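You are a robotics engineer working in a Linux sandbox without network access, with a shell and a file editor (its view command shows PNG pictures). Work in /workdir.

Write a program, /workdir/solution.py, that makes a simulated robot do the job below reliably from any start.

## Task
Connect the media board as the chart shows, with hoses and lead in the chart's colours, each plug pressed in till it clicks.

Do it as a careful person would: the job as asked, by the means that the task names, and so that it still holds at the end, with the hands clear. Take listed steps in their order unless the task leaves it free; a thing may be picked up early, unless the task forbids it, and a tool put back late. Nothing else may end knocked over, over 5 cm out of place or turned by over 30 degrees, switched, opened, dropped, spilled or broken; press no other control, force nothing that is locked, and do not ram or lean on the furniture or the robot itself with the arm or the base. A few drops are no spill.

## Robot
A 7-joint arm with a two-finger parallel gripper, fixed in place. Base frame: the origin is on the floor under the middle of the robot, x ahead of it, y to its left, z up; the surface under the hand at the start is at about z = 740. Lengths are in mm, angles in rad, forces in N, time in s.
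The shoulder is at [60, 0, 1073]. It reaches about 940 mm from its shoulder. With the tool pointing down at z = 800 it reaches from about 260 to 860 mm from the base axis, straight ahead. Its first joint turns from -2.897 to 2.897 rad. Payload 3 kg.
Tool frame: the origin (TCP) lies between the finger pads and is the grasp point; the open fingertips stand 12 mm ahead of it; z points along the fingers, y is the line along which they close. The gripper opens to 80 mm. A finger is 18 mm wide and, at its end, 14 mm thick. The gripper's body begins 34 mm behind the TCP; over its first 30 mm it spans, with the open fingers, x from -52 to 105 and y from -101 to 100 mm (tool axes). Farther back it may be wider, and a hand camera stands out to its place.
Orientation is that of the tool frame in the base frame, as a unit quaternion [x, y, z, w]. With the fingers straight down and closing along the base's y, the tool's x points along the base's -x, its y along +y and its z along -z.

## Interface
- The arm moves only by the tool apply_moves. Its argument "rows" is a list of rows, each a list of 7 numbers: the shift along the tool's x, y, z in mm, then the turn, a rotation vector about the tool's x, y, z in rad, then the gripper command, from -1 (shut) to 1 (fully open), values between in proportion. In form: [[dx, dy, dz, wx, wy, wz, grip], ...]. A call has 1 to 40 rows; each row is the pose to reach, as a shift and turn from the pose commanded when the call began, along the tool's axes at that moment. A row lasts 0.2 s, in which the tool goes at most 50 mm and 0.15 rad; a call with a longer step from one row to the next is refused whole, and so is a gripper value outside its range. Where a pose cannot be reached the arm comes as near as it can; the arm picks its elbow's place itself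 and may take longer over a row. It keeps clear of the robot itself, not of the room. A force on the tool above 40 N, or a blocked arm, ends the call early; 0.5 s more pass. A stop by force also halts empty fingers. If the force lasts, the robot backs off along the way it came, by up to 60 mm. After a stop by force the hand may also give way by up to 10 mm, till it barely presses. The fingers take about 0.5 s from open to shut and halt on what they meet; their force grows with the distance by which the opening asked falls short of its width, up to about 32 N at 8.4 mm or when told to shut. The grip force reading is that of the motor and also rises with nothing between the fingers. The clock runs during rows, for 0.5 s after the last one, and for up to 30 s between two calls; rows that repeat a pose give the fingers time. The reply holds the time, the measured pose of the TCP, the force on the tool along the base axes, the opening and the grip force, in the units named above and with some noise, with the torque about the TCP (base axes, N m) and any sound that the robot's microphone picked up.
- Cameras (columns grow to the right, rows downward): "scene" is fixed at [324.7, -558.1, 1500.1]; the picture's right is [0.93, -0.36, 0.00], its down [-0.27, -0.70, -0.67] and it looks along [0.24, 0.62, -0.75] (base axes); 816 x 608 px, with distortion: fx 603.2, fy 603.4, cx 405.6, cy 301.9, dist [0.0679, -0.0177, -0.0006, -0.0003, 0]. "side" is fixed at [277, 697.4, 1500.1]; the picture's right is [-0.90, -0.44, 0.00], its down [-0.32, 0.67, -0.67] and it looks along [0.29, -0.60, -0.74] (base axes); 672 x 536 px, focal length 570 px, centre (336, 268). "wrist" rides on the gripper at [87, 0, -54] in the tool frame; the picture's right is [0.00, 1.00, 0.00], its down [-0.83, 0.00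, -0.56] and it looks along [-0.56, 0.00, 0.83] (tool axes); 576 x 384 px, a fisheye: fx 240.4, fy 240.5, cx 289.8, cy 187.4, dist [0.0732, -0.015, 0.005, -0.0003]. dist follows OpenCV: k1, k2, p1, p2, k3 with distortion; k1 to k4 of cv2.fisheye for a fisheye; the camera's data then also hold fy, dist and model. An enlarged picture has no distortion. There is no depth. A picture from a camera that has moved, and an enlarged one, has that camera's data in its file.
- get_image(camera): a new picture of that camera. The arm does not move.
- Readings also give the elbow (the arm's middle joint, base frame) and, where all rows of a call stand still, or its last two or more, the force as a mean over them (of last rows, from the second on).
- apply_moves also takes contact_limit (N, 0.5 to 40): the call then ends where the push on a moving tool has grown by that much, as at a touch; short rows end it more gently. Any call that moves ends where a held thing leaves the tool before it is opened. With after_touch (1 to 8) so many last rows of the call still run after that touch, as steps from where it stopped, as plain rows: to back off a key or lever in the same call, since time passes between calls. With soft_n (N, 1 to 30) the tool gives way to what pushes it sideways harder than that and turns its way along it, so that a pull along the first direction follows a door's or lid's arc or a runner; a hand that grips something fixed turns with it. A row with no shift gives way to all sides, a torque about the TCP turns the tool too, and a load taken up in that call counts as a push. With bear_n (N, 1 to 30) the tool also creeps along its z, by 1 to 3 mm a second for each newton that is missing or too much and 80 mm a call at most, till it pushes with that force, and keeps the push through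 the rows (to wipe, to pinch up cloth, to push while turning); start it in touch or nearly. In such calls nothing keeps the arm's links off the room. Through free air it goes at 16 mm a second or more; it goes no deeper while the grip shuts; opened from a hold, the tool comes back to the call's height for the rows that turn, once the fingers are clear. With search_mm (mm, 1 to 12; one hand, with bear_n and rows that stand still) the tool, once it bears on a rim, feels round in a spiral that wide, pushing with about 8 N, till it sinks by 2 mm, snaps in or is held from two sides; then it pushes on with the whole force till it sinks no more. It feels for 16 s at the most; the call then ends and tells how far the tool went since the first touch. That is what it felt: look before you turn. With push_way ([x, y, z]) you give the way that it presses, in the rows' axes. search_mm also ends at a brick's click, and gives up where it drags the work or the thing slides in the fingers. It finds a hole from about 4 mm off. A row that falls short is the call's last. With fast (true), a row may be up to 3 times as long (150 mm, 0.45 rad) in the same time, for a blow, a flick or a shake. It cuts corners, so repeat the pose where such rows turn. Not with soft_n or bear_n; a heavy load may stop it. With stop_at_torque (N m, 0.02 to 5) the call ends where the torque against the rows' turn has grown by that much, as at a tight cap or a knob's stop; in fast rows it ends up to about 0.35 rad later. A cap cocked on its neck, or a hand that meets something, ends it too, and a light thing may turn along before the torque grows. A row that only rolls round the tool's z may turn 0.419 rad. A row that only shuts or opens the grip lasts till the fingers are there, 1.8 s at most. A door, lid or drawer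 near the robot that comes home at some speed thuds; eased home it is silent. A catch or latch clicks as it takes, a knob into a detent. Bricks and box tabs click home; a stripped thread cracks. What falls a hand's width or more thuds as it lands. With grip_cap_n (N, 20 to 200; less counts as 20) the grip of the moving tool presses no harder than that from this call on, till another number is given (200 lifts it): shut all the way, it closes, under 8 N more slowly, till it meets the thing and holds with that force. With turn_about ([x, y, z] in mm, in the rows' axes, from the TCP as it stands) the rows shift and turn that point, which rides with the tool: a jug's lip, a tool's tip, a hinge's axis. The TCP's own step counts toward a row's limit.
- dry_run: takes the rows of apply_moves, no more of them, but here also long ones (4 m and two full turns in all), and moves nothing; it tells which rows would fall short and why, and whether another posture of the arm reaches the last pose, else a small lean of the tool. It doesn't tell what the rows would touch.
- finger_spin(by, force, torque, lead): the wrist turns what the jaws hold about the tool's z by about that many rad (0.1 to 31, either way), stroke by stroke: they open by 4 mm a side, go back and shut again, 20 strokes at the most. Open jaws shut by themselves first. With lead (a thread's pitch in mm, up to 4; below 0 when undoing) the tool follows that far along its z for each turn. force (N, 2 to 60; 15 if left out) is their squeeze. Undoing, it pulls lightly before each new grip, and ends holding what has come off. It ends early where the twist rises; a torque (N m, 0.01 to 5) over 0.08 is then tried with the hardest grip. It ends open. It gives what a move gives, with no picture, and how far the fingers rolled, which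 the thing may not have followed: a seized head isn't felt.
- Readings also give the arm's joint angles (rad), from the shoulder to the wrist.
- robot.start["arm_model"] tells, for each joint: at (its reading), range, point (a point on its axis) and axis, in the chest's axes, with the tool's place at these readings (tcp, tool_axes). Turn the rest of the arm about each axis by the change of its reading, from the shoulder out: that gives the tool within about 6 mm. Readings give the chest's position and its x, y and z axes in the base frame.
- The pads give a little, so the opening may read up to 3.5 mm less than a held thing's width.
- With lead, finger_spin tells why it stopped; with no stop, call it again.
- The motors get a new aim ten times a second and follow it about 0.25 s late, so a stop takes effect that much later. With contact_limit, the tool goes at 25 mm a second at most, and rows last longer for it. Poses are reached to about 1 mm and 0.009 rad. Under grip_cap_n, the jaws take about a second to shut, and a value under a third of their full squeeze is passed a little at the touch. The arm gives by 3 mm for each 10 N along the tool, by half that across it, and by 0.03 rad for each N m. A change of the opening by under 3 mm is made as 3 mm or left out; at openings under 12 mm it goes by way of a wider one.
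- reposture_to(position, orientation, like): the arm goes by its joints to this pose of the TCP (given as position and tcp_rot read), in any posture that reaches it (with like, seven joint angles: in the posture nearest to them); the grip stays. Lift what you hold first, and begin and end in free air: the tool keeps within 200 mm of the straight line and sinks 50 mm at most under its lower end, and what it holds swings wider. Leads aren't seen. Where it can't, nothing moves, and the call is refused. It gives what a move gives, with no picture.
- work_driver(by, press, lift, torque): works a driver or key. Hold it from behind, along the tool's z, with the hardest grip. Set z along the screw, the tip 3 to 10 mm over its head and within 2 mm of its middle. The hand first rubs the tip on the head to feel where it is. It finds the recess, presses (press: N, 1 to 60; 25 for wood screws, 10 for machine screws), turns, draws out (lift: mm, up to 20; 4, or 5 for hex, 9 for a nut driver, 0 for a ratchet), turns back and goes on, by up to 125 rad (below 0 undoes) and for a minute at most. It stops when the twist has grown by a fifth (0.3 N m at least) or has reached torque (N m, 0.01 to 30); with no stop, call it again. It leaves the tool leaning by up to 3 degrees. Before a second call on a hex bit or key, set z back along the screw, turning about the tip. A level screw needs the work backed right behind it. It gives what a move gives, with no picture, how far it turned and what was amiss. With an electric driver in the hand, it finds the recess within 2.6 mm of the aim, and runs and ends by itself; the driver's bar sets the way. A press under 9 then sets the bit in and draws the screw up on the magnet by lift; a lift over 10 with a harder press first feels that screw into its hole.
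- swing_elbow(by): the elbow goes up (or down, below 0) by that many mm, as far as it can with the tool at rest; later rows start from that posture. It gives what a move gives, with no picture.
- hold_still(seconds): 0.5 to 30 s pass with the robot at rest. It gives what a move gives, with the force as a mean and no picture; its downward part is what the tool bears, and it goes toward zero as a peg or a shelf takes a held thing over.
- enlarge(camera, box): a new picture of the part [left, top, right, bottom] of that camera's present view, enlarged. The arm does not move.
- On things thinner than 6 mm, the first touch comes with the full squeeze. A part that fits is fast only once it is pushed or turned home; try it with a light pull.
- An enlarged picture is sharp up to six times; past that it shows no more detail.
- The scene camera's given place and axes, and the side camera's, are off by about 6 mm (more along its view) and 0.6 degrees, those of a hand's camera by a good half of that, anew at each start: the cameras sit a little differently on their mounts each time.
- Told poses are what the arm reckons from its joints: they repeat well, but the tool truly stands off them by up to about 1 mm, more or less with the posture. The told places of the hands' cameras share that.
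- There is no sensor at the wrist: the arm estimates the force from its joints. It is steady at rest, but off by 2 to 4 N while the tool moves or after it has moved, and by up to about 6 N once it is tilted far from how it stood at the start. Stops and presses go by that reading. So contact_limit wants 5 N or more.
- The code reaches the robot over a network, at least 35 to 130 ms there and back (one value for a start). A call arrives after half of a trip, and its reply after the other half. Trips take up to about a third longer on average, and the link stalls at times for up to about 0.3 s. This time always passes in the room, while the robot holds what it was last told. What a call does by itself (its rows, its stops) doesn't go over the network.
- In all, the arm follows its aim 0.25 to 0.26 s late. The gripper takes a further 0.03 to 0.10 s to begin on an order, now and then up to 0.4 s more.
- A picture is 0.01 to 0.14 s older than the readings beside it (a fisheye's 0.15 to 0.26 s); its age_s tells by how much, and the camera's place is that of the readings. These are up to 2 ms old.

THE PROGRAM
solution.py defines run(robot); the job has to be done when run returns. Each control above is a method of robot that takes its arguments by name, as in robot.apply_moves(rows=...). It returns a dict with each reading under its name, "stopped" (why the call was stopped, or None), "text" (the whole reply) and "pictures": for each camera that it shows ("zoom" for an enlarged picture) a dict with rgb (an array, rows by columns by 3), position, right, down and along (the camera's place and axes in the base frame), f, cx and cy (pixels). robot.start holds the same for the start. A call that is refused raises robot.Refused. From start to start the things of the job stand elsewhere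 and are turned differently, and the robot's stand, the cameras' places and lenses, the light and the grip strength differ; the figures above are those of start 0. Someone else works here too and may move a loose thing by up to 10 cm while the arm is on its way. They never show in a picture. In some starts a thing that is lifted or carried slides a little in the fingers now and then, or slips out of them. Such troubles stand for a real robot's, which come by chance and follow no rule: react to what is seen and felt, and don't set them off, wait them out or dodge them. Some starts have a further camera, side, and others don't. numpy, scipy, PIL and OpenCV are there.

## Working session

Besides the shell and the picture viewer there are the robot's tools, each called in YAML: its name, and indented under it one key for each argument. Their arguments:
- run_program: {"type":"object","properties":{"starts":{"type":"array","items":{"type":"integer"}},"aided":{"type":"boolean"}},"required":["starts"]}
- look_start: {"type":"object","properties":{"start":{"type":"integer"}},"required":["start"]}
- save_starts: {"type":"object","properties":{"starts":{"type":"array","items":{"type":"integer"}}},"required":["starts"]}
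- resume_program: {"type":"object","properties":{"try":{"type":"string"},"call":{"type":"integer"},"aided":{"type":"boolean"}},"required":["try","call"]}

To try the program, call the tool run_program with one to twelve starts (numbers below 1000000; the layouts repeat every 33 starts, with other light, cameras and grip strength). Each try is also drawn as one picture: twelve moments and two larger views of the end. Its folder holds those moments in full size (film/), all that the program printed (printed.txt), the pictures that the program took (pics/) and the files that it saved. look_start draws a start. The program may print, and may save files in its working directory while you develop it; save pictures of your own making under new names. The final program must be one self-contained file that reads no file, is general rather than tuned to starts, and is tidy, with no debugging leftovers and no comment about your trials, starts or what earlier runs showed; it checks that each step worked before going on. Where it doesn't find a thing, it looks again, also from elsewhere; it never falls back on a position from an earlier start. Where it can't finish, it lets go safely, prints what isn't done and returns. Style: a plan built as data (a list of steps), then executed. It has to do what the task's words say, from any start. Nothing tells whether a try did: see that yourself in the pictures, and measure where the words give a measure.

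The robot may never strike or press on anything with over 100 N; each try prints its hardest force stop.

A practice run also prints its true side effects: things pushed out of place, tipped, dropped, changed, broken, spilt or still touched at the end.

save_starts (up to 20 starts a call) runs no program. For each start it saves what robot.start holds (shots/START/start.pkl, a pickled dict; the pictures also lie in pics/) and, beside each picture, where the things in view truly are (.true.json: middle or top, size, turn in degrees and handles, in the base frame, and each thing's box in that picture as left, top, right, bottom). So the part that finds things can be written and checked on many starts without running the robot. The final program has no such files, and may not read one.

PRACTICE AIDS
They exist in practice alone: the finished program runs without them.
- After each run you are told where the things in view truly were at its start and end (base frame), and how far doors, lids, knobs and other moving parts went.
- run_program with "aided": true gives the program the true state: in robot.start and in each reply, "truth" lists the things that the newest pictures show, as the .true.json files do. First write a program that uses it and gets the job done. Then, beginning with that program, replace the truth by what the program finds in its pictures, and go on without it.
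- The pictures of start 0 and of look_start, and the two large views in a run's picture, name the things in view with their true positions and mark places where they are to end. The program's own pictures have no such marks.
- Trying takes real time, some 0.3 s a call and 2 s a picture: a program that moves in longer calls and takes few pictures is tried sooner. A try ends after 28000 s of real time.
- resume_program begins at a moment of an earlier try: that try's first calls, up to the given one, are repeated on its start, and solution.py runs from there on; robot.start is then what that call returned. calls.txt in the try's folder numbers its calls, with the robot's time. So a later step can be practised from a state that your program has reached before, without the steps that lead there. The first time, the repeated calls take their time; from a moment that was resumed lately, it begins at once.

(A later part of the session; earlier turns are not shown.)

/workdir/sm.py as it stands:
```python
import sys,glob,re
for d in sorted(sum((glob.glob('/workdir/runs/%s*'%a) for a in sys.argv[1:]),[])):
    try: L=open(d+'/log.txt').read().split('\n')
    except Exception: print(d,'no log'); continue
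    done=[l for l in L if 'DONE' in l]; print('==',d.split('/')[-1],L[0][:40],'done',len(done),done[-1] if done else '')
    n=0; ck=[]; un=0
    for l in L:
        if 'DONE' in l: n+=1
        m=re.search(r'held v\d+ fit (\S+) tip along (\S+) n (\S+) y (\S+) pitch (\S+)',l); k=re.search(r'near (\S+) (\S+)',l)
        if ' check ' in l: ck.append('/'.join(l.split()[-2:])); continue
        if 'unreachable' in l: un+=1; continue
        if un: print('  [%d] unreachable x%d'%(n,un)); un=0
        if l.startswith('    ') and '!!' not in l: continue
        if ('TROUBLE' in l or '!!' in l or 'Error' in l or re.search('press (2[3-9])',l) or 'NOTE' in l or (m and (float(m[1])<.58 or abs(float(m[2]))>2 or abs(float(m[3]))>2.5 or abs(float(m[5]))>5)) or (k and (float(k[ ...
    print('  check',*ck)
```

```bash
cd /workdir; python3 sm.py 025
```

```text
== 025_start1  22.0 board [694.9 140.5 740.4] [-0.8 -2 done 8 312.1 DONE supply gas wall 383 call 239
  [0] unreachable x4
  [1]  86.6  held v16 fit 0.54 tip along 0.2 n 1.4 y 0.0 pitch -2.0 gap 14.4 [ 0.9  0.9 -0.5  1.7 -0.7  0.3  1.5]
  [2] unreachable x4
  [4] unreachable x4
  [8]    !! 334.6 apply_moves stopped in row 4: the force on the tool changed by as much as was asked; the commanded pose now lies on the row's line, as far
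  [8] 334.6 TROUBLE torch cold the hand was stopped on its way 23.4
  [8] unreachable x4
  [8]    !! 369.8 apply_moves None ['out of reach, approached as far as the arm can: row 20 (row 20: joint 7 at its end (1 is at the shoulder); short by 10.
  [8]    !! 370.6 apply_moves None ['out of reach, approached as far as the arm can: row 1 (row 1: joint 7 at its end (1 is at the shoulder); short by 16.0 
  [8]    !! 371.3 apply_moves None ['out of reach, approached as far as the arm can: row 1 (row 1: joint 7 at its end (1 is at the shoulder); short by 7.0 m
  [8]    !! 373.9 apply_moves None ['out of reach, approached as far as the arm can: row 6 (row 6: joint 5, 6 at its end (1 is at the shoulder); short by 7.
  [8]    !! 374.8 apply_moves None ['out of reach, approached as far as the arm can: row 1 (row 1: joint 5, 6 at its end (1 is at the shoulder); short by 11
  [8]    !! 375.6 apply_moves None ['out of reach, approached as far as the arm can: row 1 (row 1: joint 5, 6 at its end (1 is at the shoulder); short by 9.
  [8]    !! 376.3 apply_moves None ['out of reach, approached as far as the arm can: row 1 (row 1: joint 5, 6 at its end (1 is at the shoulder); short by 8.
  [8]    !! 377.1 apply_moves None ['out of reach, approached as far as the arm can: row 1 (row 1: joint 5, 6 at its end (1 is at the shoulder); short by 14
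  [8]    !! 377.9 apply_moves None ['out of reach, approached as far as the arm can: row 1 (row 1: joint 5, 6 at its end (1 is at the shoulder); short by 13
  [8]    !! 378.6 apply_moves None ['out of reach, approached as far as the arm can: row 1 (row 1: joint 5, 6 at its end (1 is at the shoulder); short by 13
  [8]    !! 379.4 apply_moves None ['out of reach, approached as far as the arm can: row 1 (row 1: joint 5, 6 at its end (1 is at the shoulder); short by 12
  [8]    !! 380.2 apply_moves None ['out of reach, approached as far as the arm can: row 1 (row 1: joint 5, 6 at its end (1 is at the shoulder); short by 11
  [8] 380.2 TROUBLE torch cold the arm could not reach 14.1
  [8]    !! 381.1 apply_moves None ['out of reach, approached as far as the arm can: row 1 (row 1: joint 5, 6 at its end (1 is at the shoulder); short by 13
  [8]    !! 381.8 apply_moves None ['out of reach, approached as far as the arm can: row 1 (row 1: joint 5, 6 at its end (1 is at the shoulder); short by 7.
  [8]    !! 382.6 apply_moves None ['out of reach, approached as far as the arm can: row 1 (row 1: joint 5, 6 at its end (1 is at the shoulder); short by 10
  [8]    !! 386.3 apply_moves None ['out of reach, approached as far as the arm can: row 15 (row 15: joint 5, 6 at its end (1 is at the shoulder); short by 
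  [8]    !! 387.1 apply_moves None ['out of reach, approached as far as the arm can: row 1 (row 1: joint 5, 6 at its end (1 is at the shoulder); short by 11
  [8]    !! 387.8 apply_moves None ['out of reach, approached as far as the arm can: row 1 (row 1: joint 5, 6 at its end (1 is at the shoulder); short by 18
  [8]    !! 388.8 apply_moves None ['out of reach, approached as far as the arm can: row 2 (row 2: joint 5, 6 at its end (1 is at the shoulder); short by 23
  [8]    !! 397.6 apply_moves None ['out of reach, approached as far as the arm can: row 4 (row 4: joint 5, 6 at its end (1 is at the shoulder); short by 21
  [8]    !! 398.4 apply_moves None ['out of reach, approached as far as the arm can: row 1 (row 1: joint 5, 6 at its end (1 is at the shoulder); short by 20
  [8]    !! 399.1 apply_moves None ['out of reach, approached as far as the arm can: row 1 (row 1: joint 5, 6 at its end (1 is at the shoulder); short by 17
  [8]    !! 399.9 apply_moves None ['out of reach, approached as far as the arm can: row 1 (row 1: joint 5, 6 at its end (1 is at the shoulder); short by 29
  [8]    !! 400.7 apply_moves None ['out of reach, approached as far as the arm can: row 1 (row 1: joint 5, 6 at its end (1 is at the shoulder); short by 24
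  [8]    !! 401.4 apply_moves None ['out of reach, approached as far as the arm can: row 1 (row 1: joint 5, 6 at its end (1 is at the shoulder); short by 21
  [8]    !! 402.2 apply_moves None ['out of reach, approached as far as the arm can: row 1 (row 1: joint 5, 6 at its end (1 is at the shoulder); short by 32
  [8]    !! 403.1 apply_moves None ['out of reach, approached as far as the arm can: row 1 (row 1: joint 5, 6 at its end (1 is at the shoulder); short by 29
  [8]    !! 403.8 apply_moves None ['out of reach, approached as far as the arm can: row 1 (row 1: joint 5, 6 at its end (1 is at the shoulder); short by 28
  [8]    !! 404.6 apply_moves None ['out of reach, approached as far as the arm can: row 1 (row 1: joint 5, 6 at its end (1 is at the shoulder); short by 26
  [8]    !! 405.4 apply_moves None ['out of reach, approached as far as the arm can: row 1 (row 1: joint 5, 6 at its end (1 is at the shoulder); short by 20
  [8]    !! 406.1 apply_moves None ['out of reach, approached as far as the arm can: row 1 (row 1: joint 5, 6 at its end (1 is at the shoulder); short by 34
  [8] 406.1 TROUBLE torch cold the arm could not reach 80.0
  [8]    !! 408.5 apply_moves None ['out of reach, approached as far as the arm can: row 1 (row 1: joint 5, 6 at its end (1 is at the shoulder); short by 35
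  [8]    !! 409.3 apply_moves None ['out of reach, approached as far as the arm can: row 1 (row 1: joint 5, 6 at its end (1 is at the shoulder); short by 29
  [8]    !! 410.1 apply_moves None ['out of reach, approached as far as the arm can: row 1 (row 1: joint 5, 6 at its end (1 is at the shoulder); short by 28
  [8]    !! 410.9 apply_moves None ['out of reach, approached as far as the arm can: row 1 (row 1: joint 5, 6 at its end (1 is at the shoulder); short by 25
  [8]    !! 411.6 apply_moves None ['out of reach, approached as far as the arm can: row 1 (row 1: joint 5, 6 at its end (1 is at the shoulder); short by 23
  [8]    !! 412.4 apply_moves None ['out of reach, approached as far as the arm can: row 1 (row 1: joint 5, 6 at its end (1 is at the shoulder); short by 36
  [8]    !! 413.1 apply_moves None ['out of reach, approached as far as the arm can: row 1 (row 1: joint 5, 6 at its end (1 is at the shoulder); short by 33
  [8]    !! 413.9 apply_moves None ['out of reach, approached as far as the arm can: row 1 (row 1: joint 5, 6 at its end (1 is at the shoulder); short by 31
  [8]    !! 414.7 apply_moves None ['out of reach, approached as far as the arm can: row 1 (row 1: joint 5, 6 at its end (1 is at the shoulder); short by 31
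  [8]    !! 415.4 apply_moves None ['out of reach, approached as far as the arm can: row 1 (row 1: joint 5, 6 at its end (1 is at the shoulder); short by 28
  [8]    !! 416.2 apply_moves None ['out of reach, approached as far as the arm can: row 1 (row 1: joint 5, 6 at its end (1 is at the shoulder); short by 26
  [8]    !! 417.0 apply_moves None ['out of reach, approached as far as the arm can: row 1 (row 1: joint 5, 6 at its end (1 is at the shoulder); short by 24
  [8] 417.0 TROUBLE torch cold the arm could not reach 80.0
  [8]    !! 419.4 apply_moves None ['out of reach, approached as far as the arm can: row 1 (row 1: joint 5, 6 at its end (1 is at the shoulder); short by 35
  [8]    !! 420.1 apply_moves None ['out of reach, approached as far as the arm can: row 1 (row 1: joint 5, 6 at its end (1 is at the shoulder); short by 33
  [8]    !! 420.9 apply_moves None ['out of reach, approached as far as the arm can: row 1 (row 1: joint 5, 6 at its end (1 is at the shoulder); short by 31
  [8]    !! 421.7 apply_moves None ['out of reach, approached as far as the arm can: row 1 (row 1: joint 5, 6 at its end (1 is at the shoulder); short by 29
  [8]    !! 422.4 apply_moves None ['out of reach, approached as far as the arm can: row 1 (row 1: joint 5, 6 at its end (1 is at the shoulder); short by 27
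  [8]    !! 423.2 apply_moves None ['out of reach, approached as far as the arm can: row 1 (row 1: joint 5, 6 at its end (1 is at the shoulder); short by 25
  [8]    !! 424.0 apply_moves None ['out of reach, approached as far as the arm can: row 1 (row 1: joint 5, 6 at its end (1 is at the shoulder); short by 24
  [8]    !! 424.7 apply_moves None ['out of reach, approached as far as the arm can: row 1 (row 1: joint 5, 6 at its end (1 is at the shoulder); short by 37
  [8]    !! 425.5 apply_moves None ['out of reach, approached as far as the arm can: row 1 (row 1: joint 5, 6 at its end (1 is at the shoulder); short by 35
  [8]    !! 426.3 apply_moves None ['out of reach, approached as far as the arm can: row 1 (row 1: joint 5, 6 at its end (1 is at the shoulder); short by 33
  [8]    !! 427.0 apply_moves None ['out of reach, approached as far as the arm can: row 1 (row 1: joint 5, 6 at its end (1 is at the shoulder); short by 32
  [8]    !! 427.8 apply_moves None ['out of reach, approached as far as the arm can: row 1 (row 1: joint 5, 6 at its end (1 is at the shoulder); short by 30
  [8] 427.8 TROUBLE torch cold the arm could not reach 80.0
  [8]    !! 430.2 apply_moves None ['out of reach, approached as far as the arm can: row 1 (row 1: joint 5, 6 at its end (1 is at the shoulder); short by 32
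  [8]    !! 430.9 apply_moves None ['out of reach, approached as far as the arm can: row 1 (row 1: joint 5, 6 at its end (1 is at the shoulder); short by 31
  [8]    !! 431.7 apply_moves None ['out of reach, approached as far as the arm can: row 1 (row 1: joint 5, 6 at its end (1 is at the shoulder); short by 30
  [8]    !! 432.5 apply_moves None ['out of reach, approached as far as the arm can: row 1 (row 1: joint 5, 6 at its end (1 is at the shoulder); short by 28
  [8]    !! 433.2 apply_moves None ['out of reach, approached as far as the arm can: row 1 (row 1: joint 5, 6 at its end (1 is at the shoulder); short by 27
  [8]    !! 434.0 apply_moves None ['out of reach, approached as far as the arm can: row 1 (row 1: joint 5, 6 at its end (1 is at the shoulder); short by 26
  [8]    !! 434.8 apply_moves None ['out of reach, approached as far as the arm can: row 1 (row 1: joint 5, 6 at its end (1 is at the shoulder); short by 24
  [8]    !! 435.6 apply_moves None ['out of reach, approached as far as the arm can: row 1 (row 1: joint 5, 6 at its end (1 is at the shoulder); short by 22
  [8]    !! 436.3 apply_moves None ['out of reach, approached as far as the arm can: row 1 (row 1: joint 5, 6 at its end (1 is at the shoulder); short by 35
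  [8]    !! 437.1 apply_moves None ['out of reach, approached as far as the arm can: row 1 (row 1: joint 5, 6 at its end (1 is at the shoulder); short by 32
  [8]    !! 437.9 apply_moves None ['out of reach, approached as far as the arm can: row 1 (row 1: joint 5, 6 at its end (1 is at the shoulder); short by 31
  [8]    !! 438.6 apply_moves None ['out of reach, approached as far as the arm can: row 1 (row 1: joint 5, 6 at its end (1 is at the shoulder); short by 29
  [8] 438.6 TROUBLE switch in the arm could not reach 80.0
  [8] RuntimeError: enough
  check
== 025_start11  22.6 board [795.4 191.6 740.2] [0.4 1.9 done 14 545.7 DONE valve out wall 643 call 416
  [3] 150.2  held v22 fit 0.61 tip along 0.2 n -1.9 y 0.4 pitch -5.2 gap 13.9 [ 0.8  1.1 -0.4  1.3 -0.2  0.3  0.9]
  [5] 228.2  held v33 fit 0.66 tip along -0.1 n 3.3 y 0.1 pitch -7.9 gap 13.4 [ 0.9  1.  -0.4  1.4 -0.4  0.5  1.3]
  [5] 235.5  press 23 -2 0 [ -1.1   1.4 -15. ] [ 0.2 -2.6  0.6] [-4.3 -0.9 15.2] 13.4 ['heard: snap']
  [7] 303.3  press 23 -2 0 [ -1.7   0.7 -14.7] [-0.5 -2.4  0. ] [-2.   0.7 15.6] 13.9 ['heard: snap']
  [8]    !! 323.6 apply_moves stopped in row 4: the force on the tool changed by as much as was asked; the commanded pose now lies on the row's line, as far
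  [8] 323.6 TROUBLE torch cold the hand was stopped on its way 22.8
  [9] 402.7  held v56 fit 0.67 tip along 1.7 n -0.6 y 0.6 pitch -5.3 gap 13.9 [-0.1  0.9  0.4  1.6  0.1  0.1 -0.6]
  [9] 410.0  press 23 -2 0 [ -0.3   1.2 -13.9] [ 0.1 -2.8 -0.8] [-2.4  3.9 16.8] 13.9 ['heard: snap']
  [10] 442.1  held v60 fit 0.65 tip along -2.5 n 0.8 y -0.6 pitch -0.9 gap 13.9 [-0.4  0.9  0.7  1.8  0.2  0.1 -1.1]
  [11]    !! 466.1 apply_moves stopped in row 3: the force on the tool changed by as much as was asked; the commanded pose now lies on the row's line, as far
  [12] 508.4  held v68 fit 0.65 tip along 1.2 n -2.6 y -0.3 pitch -4.3 gap 14.6 [-0.9  0.9  0.8  2.  -0.4  0.  -0.7]
  [13] 535.8  held v72 fit 0.61 tip along 2.3 n -2.2 y 0.2 pitch -5.4 gap 14.6 [ 0.1  0.7  0.   2.1 -0.1 -0.3  0. ]
  check 0.39/-1.5 0.38/-1.0 0.4/-1.5 0.47/-2.5 0.38/-3.0 0.5/0.5 0.37/-0.5 0.35/-0.5 0.38/-3.0 0.36/0.0 0.41/-1.0 0.3/-0.5 0.45/1.0 0.5/1.0
== 025_start2  23.0 board [794.1 139.4 739.7] [1.4 0.7 done 14 603.6 DONE valve out wall 744 call 448
  [1]  94.4  press 23 -2 0 [  0.2   0.6 -10.6] [-0.2 -2.6  0.8] [-3.6 -2.5 19.6] 13.9 []
  [1]  95.4  press 23 2 0 [  2.1   0.  -13.7] [-0.1  1.5  0.3] [-2.6 -1.5 12.5] 13.9 ['heard: snap']
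  [3] 159.5  held v24 fit 0.58 tip along 0.8 n 0.4 y 0.3 pitch -6.0 gap 13.9 [ 0.8  1.  -0.5  1.5 -0.   0.2  0.7]
  [3] 167.0  press 23 -2 0 [  0.6   0.5 -10.5] [-0.5 -2.8  0.4] [-2.3 -2.9 20.6] 13.8 []
  [3] 168.0  press 23 2 0 [  2.4   0.1 -14.4] [-0.4  1.2 -0.1] [-1.5 -1.7 13.5] 13.8 ['heard: snap']
  [4] 194.4 near 0.73 110 96 65
  [4] 201.7 TROUBLE switch sig its plug had to be drawn clear first 13.4
  [5] 282.1  press 23 -2 0 [  0.9   0.5 -10.2] [-0.2 -2.5  0.6] [-4.9 -3.2 22.4] 14.5 []
  [5] 283.1  press 23 2 0 [  1.2   0.3 -10.6] [-0.1  1.2  0.6] [-8.1 -3.4 20.5] 14.3 []
  [5] 284.1  press 24 0 1.5 [ -0.   -0.2 -14.6] [-1.2 -0.6  1.4] [-4.9 -0.9 16.1] 13.9 ['heard: snap']
  [7] 347.4  held v51 fit 0.58 tip along 1.4 n -5.3 y 0.3 pitch -9.1 gap 14.3 [ 0.8  0.8 -0.5  1.8 -0.4  0.   1. ]
  [8] unreachable x1
  [8] 378.9 near 0.66 104 70 90
  [8] 385.6 TROUBLE torch cold its plug had to be drawn clear first 13.8
  [10]    !! 500.0 apply_moves stopped in row 2: the force on the tool passed its limit at 40 N (the readings are from after the stop); the commanded pose is
  [11] 533.6  held v76 fit 0.62 tip along -2.1 n -0.5 y 0.0 pitch -0.5 gap 13.9 [-0.6  0.9  0.5  1.6  0.5  0.5 -1.7]
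  [12] 561.4  held v80 fit 0.63 tip along 4.1 n -6.6 y 0.0 pitch -8.9 gap 13.8 [-0.9  0.9  0.8  2.  -0.2  0.1 -0.9]
  [13] 593.2  held v84 fit 0.65 tip along 1.0 n -1.3 y -0.3 pitch -7.0 gap 13.8 [-0.1  0.7  0.2  2.1  0.  -0.2 -0.2]
  check 0.41/-1.5 0.29/-2.5 0.36/-3.0 0.41/-3.0 0.39/-3.0 0.49/1.0 0.4/-1.5 0.37/-0.5 0.48/-3.0 0.34/-1.0 0.44/-2.0 0.39/-0.5 0.49/0.5 0.52/1.0
== 025_start23  22.3 board [744.3 187.8 740.1] [-7.2  1 done 14 563.8 DONE valve out wall 653 call 416
  [0]  63.5  press 23 -2 0 [ -0.5   0.6 -15.7] [-0.1 -2.4 -0.1] [-2.6  1.1 12.4] 14.1 ['heard: snap']
  [1]  85.0  held v14 fit 0.53 tip along 1.6 n 1.4 y -0.3 pitch -3.5 gap 14.5 [ 0.9  1.1 -0.5  1.3 -0.3  0.4  1.2]
  [1]  92.6  press 23 -2 0 [  0.5   1.5 -14.5] [-0.6 -2.4  0.5] [ 1.9 -0.4 16. ] 14.3 ['heard: snap']
  [2] unreachable x1
  [3] 155.3  held v24 fit 0.58 tip along 0.9 n -0.9 y 0.3 pitch -7.9 gap 14.1 [ 1.   1.  -0.6  1.6  0.2  0.2  0.7]
  [3] 163.0  press 23 -2 0 [ -0.1   1.5 -10.1] [-0.4 -3.1  0.4] [-2.4 -1.7 23.2] 13.9 []
  [3] 164.0  press 23 2 0 [  1.8   1.4 -13.9] [-0.3  1.2  0.3] [-2.4  0.9 15.4] 13.9 ['heard: snap']
  [4] 190.8 near 0.72 58 92 65
  [4] 198.3 TROUBLE switch sig its plug had to be drawn clear first 14.1
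  [7] 340.0  held v51 fit 0.62 tip along 2.2 n -1.8 y 0.2 pitch -8.0 gap 14.1 [ 1.1  0.8 -0.6  1.9 -0.3  0.   1. ]
  [7] 347.9  press 23 -2 0 [-0.2  1.3 -9.5] [-0.4 -2.8  0.5] [-2.1 -1.5 26.7] 14.1 []
  [7] 348.9  press 23 2 0 [  2.1   1.2 -13.7] [-0.7  1.3  0.1] [-0.7  1.1 16. ] 14.1 ['heard: snap']
  [9] 422.6  press 23 -2 0 [ -0.6   0.4 -15.2] [ 0.2 -2.2 -0.3] [-2.3  2.3 13.7] 14.7 ['heard: snap']
  [11] 496.6  held v67 fit 0.61 tip along -0.2 n -3.1 y -1.2 pitch -2.5 gap 14.1 [ 0.   0.7 -0.1  1.8  1.2  0.7 -2.1]
  [12] 524.9  held v71 fit 0.58 tip along 3.3 n -2.1 y -0.3 pitch -7.0 gap 14.3 [-0.2  0.5  0.2  2.1  1.4  0.3 -2. ]
  [13] 552.6  held v75 fit 0.59 tip along 2.9 n -2.1 y -0.1 pitch -8.2 gap 14.7 [ 0.3  0.6 -0.2  2.2 -0.5 -0.3  0.4]
  [13]    !! 562.4 apply_moves None ['out of reach, approached as far as the arm can: row 1 (row 1: joint 6 at its end (1 is at the shoulder); short by 28.0 
  check 0.46/-3.0 0.4/-0.5 0.43/-1.5 0.47/0.5 0.41/-3.0 0.55/1.0 0.42/-1.0 0.32/-2.0 0.51/-1.0 0.37/-0.5 0.44/-2.0 0.37/-0.5 0.46/-0.5 0.52/0.5
== 025_start24  21.4 board [745.1 191.9 740.2] [-0.5  0 done 14 716.1 DONE valve out wall 860 call 555
  [0] unreachable x1
  [1] 104.8 TROUBLE supply cold the plug did not click 14.1
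  [2] unreachable x4
  [3] 202.7  held v33 fit 0.59 tip along 0.7 n 0.6 y 1.8 pitch -6.5 gap 14.1 [ 0.8  0.9 -0.4  1.6 -0.5  0.2  1.2]
  [5] 278.8  held v44 fit 0.64 tip along -2.7 n -1.7 y 0.1 pitch -5.3 gap 14.7 [ 1.   0.9 -0.6  1.6 -0.3  0.4  1.4]
  [7] 357.7  held v54 fit 0.62 tip along 3.7 n -2.6 y 0.7 pitch -6.9 gap 13.8 [ 1.1  0.8 -0.6  1.9 -0.2  0.   0.9]
  [8] unreachable x3
  [8] 394.1 near 0.52 30 -96 46
  [8]    !! 404.0 apply_moves None ['out of reach, approached as far as the arm can: row 17 (row 17: joint 7 at its end (1 is at the shoulder); short by 7.0
  [8]    !! 405.5 apply_moves None ['out of reach, approached as far as the arm can: row 1 (row 1: joint 7 at its end (1 is at the shoulder); short by 14.0 
  [8]    !! 406.3 apply_moves None ['out of reach, approached as far as the arm can: row 1 (row 1: joint 7 at its end (1 is at the shoulder); short by 15.0 
  [8]    !! 407.0 apply_moves None ['out of reach, approached as far as the arm can: row 1 (row 1: joint 7 at its end (1 is at the shoulder); short by 14.0 
  [8]    !! 407.8 apply_moves None ['out of reach, approached as far as the arm can: row 1 (row 1: joint 7 at its end (1 is at the shoulder); short by 14.0 
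  [8]    !! 408.6 apply_moves None ['out of reach, approached as far as the arm can: row 1 (row 1: joint 7 at its end (1 is at the shoulder); short by 14.0 
  [8]    !! 409.3 apply_moves None ['out of reach, approached as far as the arm can: row 1 (row 1: joint 7 at its end (1 is at the shoulder); short by 14.0 
  [8]    !! 410.1 apply_moves None ['out of reach, approached as far as the arm can: row 1 (row 1: joint 7 at its end (1 is at the shoulder); short by 14.0 
  [8]    !! 410.9 apply_moves None ['out of reach, approached as far as the arm can: row 1 (row 1: joint 7 at its end (1 is at the shoulder); short by 14.0 
  [8]    !! 411.6 apply_moves None ['out of reach, approached as far as the arm can: row 1 (row 1: joint 7 at its end (1 is at the shoulder); short by 14.0 
  [8]    !! 412.4 apply_moves None ['out of reach, approached as far as the arm can: row 1 (row 1: joint 7 at its end (1 is at the shoulder); short by 14.0 
  [8]    !! 413.1 apply_moves None ['out of reach, approached as far as the arm can: row 1 (row 1: joint 7 at its end (1 is at the shoulder); short by 14.0 
  [8] 413.1 TROUBLE torch cold the arm could not reach 14.1
  [8]    !! 414.0 apply_moves None ['out of reach, approached as far as the arm can: row 1 (row 1: joint 7 at its end (1 is at the shoulder); short by 19.0 
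  [8]    !! 414.8 apply_moves None ['out of reach, approached as far as the arm can: row 1 (row 1: joint 7 at its end (1 is at the shoulder); short by 10.0 
  [8] 449.1 near 0.59 92 -96 46
  [8]    !! 458.1 apply_moves None ['out of reach, approached as far as the arm can: row 17 (row 17: joint 7 at its end (1 is at the shoulder); short by 7.0
  [8]    !! 458.8 apply_moves None ['out of reach, approached as far as the arm can: row 1 (row 1: joint 7 at its end (1 is at the shoulder); short by 14.0 
  [8]    !! 459.6 apply_moves None ['out of reach, approached as far as the arm can: row 1 (row 1: joint 7 at its end (1 is at the shoulder); short by 14.0 
  [8]    !! 460.3 apply_moves None ['out of reach, approached as far as the arm can: row 1 (row 1: joint 7 at its end (1 is at the shoulder); short by 7.0 m
  [8]    !! 461.1 apply_moves None ['out of reach, approached as far as the arm can: row 1 (row 1: joint 7 at its end (1 is at the shoulder); short by 12.0 
  [8]    !! 461.9 apply_moves None ['out of reach, approached as far as the arm can: row 1 (row 1: joint 7 at its end (1 is at the shoulder); short by 12.0 
  [8]    !! 462.6 apply_moves None ['out of reach, approached as far as the arm can: row 1 (row 1: joint 7 at its end (1 is at the shoulder); short by 12.0 
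  [8]    !! 463.4 apply_moves None ['out of reach, approached as far as the arm can: row 1 (row 1: joint 7 at its end (1 is at the shoulder); short by 12.0 
  [8]    !! 464.2 apply_moves None ['out of reach, approached as far as the arm can: row 1 (row 1: joint 7 at its end (1 is at the shoulder); short by 12.0 
  [8]    !! 464.9 apply_moves None ['out of reach, approached as far as the arm can: row 1 (row 1: joint 7 at its end (1 is at the shoulder); short by 12.0 
  [8]    !! 465.7 apply_moves None ['out of reach, approached as far as the arm can: row 1 (row 1: joint 7 at its end (1 is at the shoulder); short by 12.0 
  [8]    !! 466.5 apply_moves None ['out of reach, approached as far as the arm can: row 1 (row 1: joint 7 at its end (1 is at the shoulder); short by 12.0 
  [8] 466.5 TROUBLE torch cold the arm could not reach 13.8
  [8]    !! 467.3 apply_moves None ['out of reach, approached as far as the arm can: row 1 (row 1: joint 7 at its end (1 is at the shoulder); short by 15.0 
  [8]    !! 468.1 apply_moves None ['out of reach, approached as far as the arm can: row 1 (row 1: joint 7 at its end (1 is at the shoulder); short by 8.0 m
  [8] 505.6 near 0.69 110 -96 46
  [9] 559.9  held v80 fit 0.64 tip along 1.2 n -3.0 y 0.3 pitch -5.8 gap 14.7 [-0.3  0.9  0.5  1.8 -0.4 -0.  -0.2]
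  [9] 567.4  press 23 -2 0 [  0.6  -1.5 -13.2] [ 0.  -3.2 -0.2] [-0.7 -3.  15.1] 14.4 ['heard: snap']
  [12] 669.0  held v92 fit 0.69 tip along 1.8 n -2.2 y 1.6 pitch -6.3 gap 14.1 [-0.4  0.6  0.5  2.1  1.2  0.2 -2. ]
  [13] 703.0  held v97 fit 0.70 tip along 1.2 n -3.1 y 0.6 pitch -8.8 gap 13.8 [ 0.   0.6  0.3  2.2  0.4 -0.3 -0.5]
  [13]    !! 709.5 apply_moves None ['out of reach, approached as far as the arm can: row 1 (row 1: joint 6 at its end (1 is at the shoulder); short by 3.0 m
  [13]    !! 710.4 apply_moves None ['out of reach, approached as far as the arm can: row 2 (row 2: joint 6 at its end (1 is at the shoulder); short by 5.0 m
  [13] 710.4  press 23 -2 0 [ 0.3 -0.9 -9.5] [ 0.3 -1.   0.2] [-3.5 -4.  17.1] 13.8 ['out of reach, approached as far as the arm can: row 2 (row 2: joint 6 a
  [13] 712.2  press 23 2 0 [  1.7  -1.  -13.1] [0.1 1.  0.2] [-4.1 -6.1 36.1] 13.8 ['heard: snap']
  check 0.44/-3.0 0.42/0.0 0.45/-1.0 0.44/1.0 0.44/-1.0 0.58/1.0 0.38/-1.0 0.35/-2.0 0.46/-2.5 0.33/-1.0 0.41/-2.0 0.33/0.0 0.5/0.5 0.47/-1.0
== 025_start6  22.3 board [695.4 141.7 740.2] [0.1 3.9 done 14 515.2 DONE valve out wall 623 call 386
  [1]  80.6  held v14 fit 0.60 tip along -0.4 n 3.5 y 0.5 pitch -1.6 gap 14.3 [ 0.8  0.8 -0.4  1.6 -0.8  0.3  1.6]
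  [2] unreachable x1
  [3] 146.9  held v24 fit 0.62 tip along 0.5 n -5.1 y 1.0 pitch -11.9 gap 14.0 [ 1.1  0.9 -0.7  1.9  0.4  0.   0.5]
  [3] 153.2  held v25 fit 0.61 tip along -1.0 n 5.8 y 0.5 pitch 5.8 gap 13.6 [ 1.3  1.  -0.8  1.9  0.4 -0.2  0.6]
  [4]    !! 184.1 apply_moves stopped in row 3: the force on the tool changed by as much as was asked; the commanded pose now lies on the row's line, as far
  [4] 203.1  held v31 fit 0.64 tip along -0.6 n 3.6 y 0.4 pitch 2.8 gap 14.0 [ 0.9  0.8 -0.7  2.1 -0.3 -0.4  0.8]
  [4] 210.4  press 23 -2 0 [ -0.3  -1.  -14.4] [-0.2 -2.8  0.3] [-1.8 -1.5 20.8] 13.6 ['heard: snap']
  [5] unreachable x2
  [5] 239.4  press 23 -2 0 [ -0.3  -0.4 -13.6] [-0.  -2.2  0.1] [-2.6 -0.6 19.1] 14.0 ['heard: snap']
  [7] 297.6  held v43 fit 0.62 tip along 1.0 n 3.0 y 0.4 pitch -3.6 gap 14.0 [ 1.2  0.8 -0.7  2.1  0.1 -0.1  0.7]
  [9] 374.2  press 23 -2 0 [ -0.4  -0.6 -14.8] [ 0.3 -2.6 -0.1] [-2.3  0.1 18.3] 14.0 ['heard: snap']
  [12] 479.9  held v65 fit 0.68 tip along 1.6 n -1.8 y 0.2 pitch -6.0 gap 13.6 [-0.3  0.4  0.2  2.2  1.5  0.4 -2.2]
  check 0.4/-1.0 0.4/0.0 0.41/-2.0 0.41/1.5 0.44/-0.5 0.55/1.0 0.42/-1.0 0.41/-1.5 0.48/-3.0 0.33/-1.0 0.42/-2.0 0.4/-1.0 0.55/1.0 0.51/0.0
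```

```bash
cd /workdir && ls && wc -l src/*.py dev.py && cat b.sh && cat src/00_head.py src/10_geometry.py src/20_camera.py src/25_linkage.py src/30_arm.py
```

```text
__pycache__
b.sh
ba.pkl
ba.py
base.py
cam.py
dev.py
e1.py
e2.py
e3.py
e4.py
ehead.py
emu.py
etail.py
exp1.py
exp2.py
kin.py
lg.sh
lib.py
m.py
mont.py
pics
runs
shots
sm.py
solution.py
src
src_v1
src_v2
start0
t1.py
t10.py
t11.py
t12.py
t13.py
t2.py
t3.py
t4.py
t5.py
t6.py
t7.py
t8.py
t9.py
tmp
   35 src/00_head.py
   77 src/10_geometry.py
   64 src/20_camera.py
   40 src/25_linkage.py
   75 src/30_arm.py
   93 src/40_board.py
  185 src/50_plugs.py
  164 src/60_room.py
  170 src/65_ways.py
  332 src/70_job.py
  104 dev.py
 1339 total
#!/bin/sh
cd /workdir; cat src/*.py dev.py > solution.py; for l in "$@"; do echo "$l" >> solution.py; done; python3 -m py_compile solution.py
"""Connects the media board as its chart shows: six hoses and a lead, each plug pressed till it clicks.

Lengths are in mm and forces in N; angles are in degrees, except joint angles and rows (rad).
"""
import itertools
import re
from dataclasses import dataclass

import cv2
import numpy as np
from scipy.optimize import least_squares
from scipy.spatial.transform import Rotation, Slerp

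# The board in its own frame: the origin is on the bench under its middle, x points to the chart
# and y to the supply block.
SOCKETS = {
    'supply cold': (53, 178), 'supply warm': (12, 178), 'supply alarm': (-23, 178), 'supply gas': (-58, 178),
    'filter in': (53, 48), 'filter out': (53, -48),
    'switch sig': (0, 75), 'switch out': (0, 22), 'switch in': (0, -72),
    'valve in': (-53, 48), 'valve out': (-53, -48),
    'torch cold': (53, -178), 'torch gas': (0, -178), 'torch warm': (-53, -178),
}
COLOURS = ('blue', 'red', 'yellow', 'black')
PLATE_TOP, BLOCK_TOP, SOCKET_TOP = 12.0, 38.0, 52.0
PLATE = (-80, 80, -260, 260)
BLOCKS = {
    'supply': (-73, 73, 159, 250), 'torch': (-73, 73, -250, -159),
    'filter': (34, 72, -66, 66), 'switch': (-19, 19, -90, 90), 'valve': (-72, -34, -66, 66),
}
BENCH = (-300, 90, -560, 414)
BENCH_HEIGHT = 740.0


class Trouble(Exception):
    """A step did not go as it should."""


# ---------------------------------------------------------------- geometry

UP = np.array([0.0, 0.0, 1.0])


def norm(v):
    return np.linalg.norm(v, axis=-1)


def unit(v):
    v = np.asarray(v, float)
    return v / (norm(v)[..., None] + 1e-12)


def turn(axis, degrees):
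    return Rotation.from_rotvec(unit(axis) * np.radians(degrees)).as_matrix()


def rotvec(matrix):
    return Rotation.from_matrix(matrix).as_rotvec()


def toward(degrees):
    """The level unit vector with this azimuth."""
    return np.array([np.cos(np.radians(degrees)), np.sin(np.radians(degrees)), 0.0])


def azimuth(v):
    return float(np.degrees(np.arctan2(v[1], v[0])))


def grid(*axes):
    return np.stack(np.meshgrid(*axes, indexing='ij'), -1).astype(float)


@dataclass
class Pose:
    """A frame: its origin, and its axes as columns."""
    at: np.ndarray
    axes: np.ndarray

    def __matmul__(self, other):
        return Pose(self.outer(other.at), self.axes @ other.axes)

    def inverse(self):
        return Pose(-self.at @ self.axes, self.axes.T)

    def outer(self, points):
        return np.asarray(points, float) @ self.axes.T + self.at

    def inner(self, points):
        return (np.asarray(points, float) - self.at) @ self.axes

    def shifted(self, by):
        return Pose(self.at + by, self.axes)


def angle_between(one, other):
    return float(np.degrees(norm(rotvec(one.axes.T @ other.axes))))


def paced(way, shift, twist):
    """Poses along a way of poses, after its first, at most shift mm and twist rad apart."""
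    places = np.array([pose.at for pose in way])
    turns = Rotation.from_matrix([pose.axes for pose in way])
    spans = np.maximum(norm(np.diff(places, axis=0)) / shift, (turns[:-1].inv() * turns[1:]).magnitude() / twist)
    times = np.concatenate([[0], np.cumsum(spans + 1e-6)])
    ticks = np.linspace(0, times[-1], int(np.ceil(times[-1])) + 1)[1:]
    places = np.column_stack([np.interp(ticks, times, column) for column in places.T])
    return [Pose(at, axes) for at, axes in zip(places, Slerp(times, turns)(ticks).as_matrix())]


def upright(at, heading):
    """The tool pointing straight down, its camera looking along the heading."""
    return Pose(np.asarray(at, float), turn(UP, heading) @ np.diag([-1.0, 1.0, -1.0]))


# ---------------------------------------------------------------- pictures

def ramp(value, zero, one):
    return np.clip((value - zero) / (one - zero), 0.0, 1.0)


def likeness(rgb, colour):
    """How much each pixel (0..1 floats) looks like a named colour, from 0 to 1."""
    hsv = cv2.cvtColor(rgb.reshape(1, -1, 3).astype(np.float32), cv2.COLOR_RGB2HSV).reshape(rgb.shape)
    hue, saturation, value = np.moveaxis(hsv, -1, 0)
    if colour == 'black':
        return ramp(value, 0.52, 0.36) * ramp(saturation * value, 0.13, 0.07)
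    if colour == 'steel':
        return ramp(value, 0.12, 0.3) * ramp(saturation, 0.55, 0.25)
    middle, width, least = {'blue': (222, 28, 0.25), 'red': (0, 16, 0.3), 'yellow': (48, 20, 0.25),
                            'brass': (42, 24, 0.2), 'orange': (18, 18, 0.25)}[colour]
    off = np.abs((hue - middle + 180) % 360 - 180)
    return ramp(off, width, 0.55 * width) * ramp(saturation, least, least + 0.2) * ramp(value, 0.04, 0.12)


class View:
    """A picture with its camera; mount corrects the camera's told place."""

    def __init__(self, picture, mount=None):
        self.lens = picture
        self.rgb = picture['rgb'].astype(np.float32) / 255
        axes = np.column_stack([picture['right'], picture['down'], picture['along']])
        self.told = Pose(np.array(picture['position'], float), axes)
        self.pose = self.told if mount is None else self.told @ mount

    def balanced(self):
        """The picture, scaled so that its bright and colourless parts are a light neutral grey."""
        pixels = self.rgb[::6, ::6].reshape(-1, 3)
        plain = pixels[pixels.min(1) >= 0.7 * pixels.max(1)]
        if len(plain) < 100:
            return self.rgb
        bright = plain[plain.sum(1) >= 0.7 * np.percentile(plain.sum(1), 93)]
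        return self.rgb * (0.75 / np.maximum(np.median(bright, axis=0), 0.3))

    def project(self, points):
        x, y, z = np.moveaxis(self.pose.inner(points), -1, 0)
        lens = self.lens
        if lens.get('model') == 'fisheye':
            off_axis = np.hypot(x, y) + 1e-9
            angle = np.arctan2(off_axis, z)
            scale = angle * np.polyval([*lens['dist'][::-1], 1], angle ** 2) / off_axis
        else:
            scale = 1 / np.maximum(z, 1.0)
            if lens.get('dist') is not None:
                k1, k2, _, _, k3 = lens['dist']
                scale = scale * np.polyval([k3, k2, k1, 1], np.minimum((x * x + y * y) * scale ** 2, 1.5))
        return np.stack([x * scale * lens['f'] + lens['cx'], y * scale * lens.get('fy', lens['f']) + lens['cy']], -1)

    def shows(self, points, margin=0):
        pixels = self.project(points)
        return np.all((pixels > margin) & (pixels < np.array(self.rgb.shape[1::-1]) - 1 - margin), axis=-1)

    def sample(self, points, image=None):
        """The picture's values (or those of an image made from it) at a 2D array of points."""
        image = self.rgb if image is None else image
        return cv2.remap(image, self.project(points).astype(np.float32), None, cv2.INTER_LINEAR,
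                         borderMode=cv2.BORDER_REPLICATE)


# ---------------------------------------------------------------- the arm

class Linkage:
    """The arm's joints, to foresee how near a way brings them to their stops."""

    def __init__(self, start):
        model, chest = start['arm_model'], np.array(start['chest position'])
        self.rest = np.array(model['at'])
        self.low, self.high = np.transpose(model['range'])
        self.points, self.axes = chest + model['point'], unit(model['axis'])
        self.tool = Pose(chest + model['tcp'], np.transpose(model['tool_axes']))

    def correction(self, joints, goal):
        """The least change of the joints that takes the tool toward a goal."""
        spins = Rotation.from_rotvec(self.axes * (joints - self.rest)[:, None]).as_matrix()
        links = list(itertools.accumulate((Pose(point - spin @ point, spin) for point, spin in zip(self.points, spins)),
                                          Pose.__matmul__))
        points = np.array([link.outer(point) for link, point in zip(links, self.points)])
        axes = np.array([link.axes @ axis for link, axis in zip(links, self.axes)])
        tool = links[-1] @ self.tool
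        error = np.concatenate([(goal.at - tool.at) / 1000, rotvec(goal.axes @ tool.axes.T)])
        effects = np.hstack([np.cross(axes, tool.at - points) / 1000, axes])
        return effects @ np.linalg.solve(effects.T @ effects + 1e-4 * np.eye(6), error)

    def follow(self, joints, way):
        """The joint angles along a way of poses."""
        course = []
        for goal in paced(way, 40, 0.15):
            for _ in range(3):
                change = self.correction(joints, goal)
                joints = joints + change / max(1.0, np.abs(change).max() / 0.4)
            course.append(joints)
        return np.array(course)

    def leeway(self, joints, way):
        """The least angle (rad) that any joint has left along a way."""
        course = self.follow(joints, way)
        return np.minimum(course - self.low, self.high - course).min()


class Arm:
    """Moves the tool through poses of the base frame and takes pictures with the wrist camera."""

    def __init__(self, robot):
        self.robot = robot
        self.linkage = Linkage(robot.start)
        self.read(robot.start)
        self.aim = self.pose
        self.grip = 1.0
        self.wrist = View(robot.start['pictures']['wrist'])
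        self.eye = self.pose.inverse() @ self.wrist.told
        self.mount = Pose(np.zeros(3), np.eye(3))

    def read(self, reply):
        self.pose = Pose(np.array(reply['position'], float), Rotation.from_quat(reply['tcp_rot']).as_matrix())
        self.force = np.array(reply['contact_force'], float)
        self.gap = reply['finger_gap']
        self.joints = np.array(reply['joint angles'], float)
        return reply

    def rows(self, poses):
        steps = [self.aim.inverse() @ pose for pose in poses]
        return [[*step.at.tolist(), *rotvec(step.axes).tolist(), self.grip] for step in steps]

    def move(self, *goals, gap=None, step=45.0, rest=0, pressing=False, **options):
        """Goes through the goals; raises Trouble if it is stopped or falls well short, unless it is pressing."""
        if gap is not None:
            self.grip = gap / 40 - 1
        poses = paced([self.aim, *goals], step, 0.135)
        poses += poses[-1:] * rest
        for _ in range(12):
            count = 1
            while count < min(len(poses), 40) and angle_between(self.aim, poses[count]) < 160:
                count += 1
            reply = self.read(self.robot.apply_moves(rows=self.rows(poses[:count]), **options))
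            short = re.search(r'out of reach.*?row (\d+)', reply['text'])
            self.aim = poses[count - 1] if pressing and not (short or reply['stopped']) else self.pose
            poses = poses[int(short[1]) if short else count:]
            if reply['stopped'] and not pressing:
                raise Trouble('the hand was stopped on its way')
            if pressing or not (poses or short):
                return reply
            if short:
                if len(poses) < 2 + rest:
                    break
                poses = paced([self.aim, poses[1]], step, 0.135) + poses[2:]
        raise Trouble('the arm could not reach')

    def reaches(self, *goals, leeway=None):
        """Whether the arm could go through the goals from where it is, its joints keeping that leeway (rad)."""
        if leeway and self.linkage.leeway(self.joints, [self.aim, *goals]) < leeway:
            return False
        return 'every row is in reach' in self.robot.dry_run(rows=self.rows(goals))['text']

    def unwind(self, pose, elbow=0.0):
        """Goes by the joints to a pose in free air, with the wrist untwisted and the elbow swung by that many rad."""
        like = [np.radians(azimuth(pose.at)) - elbow, 0.3, elbow, 1.9, 0.0, 0.9, 0.0]
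        self.read(self.robot.reposture_to(position=pose.at.tolist(), like=like,
                                          orientation=Rotation.from_matrix(pose.axes).as_quat().tolist()))
        self.aim = self.pose

    def overview(self):
        return View(self.robot.get_image(camera='wrist')['pictures']['wrist'], self.mount)

    def look(self, target, radius):
        """An enlarged wrist picture of a ball around the target."""
        self.wrist.pose = self.pose @ self.eye @ self.mount
        middle = self.wrist.project(target)
        size = np.array(self.wrist.rgb.shape[1::-1])
        half = np.clip(self.wrist.lens['f'] * np.arctan2(radius, norm(target - self.wrist.pose.at)), 40, 150)
        middle = np.clip(middle, half, size - half)
        box = [int(round(edge)) for edge in (*(middle - half), *(middle + half))]
        return View(self.robot.enlarge(camera='wrist', box=box)['pictures']['zoom'], self.mount)
```

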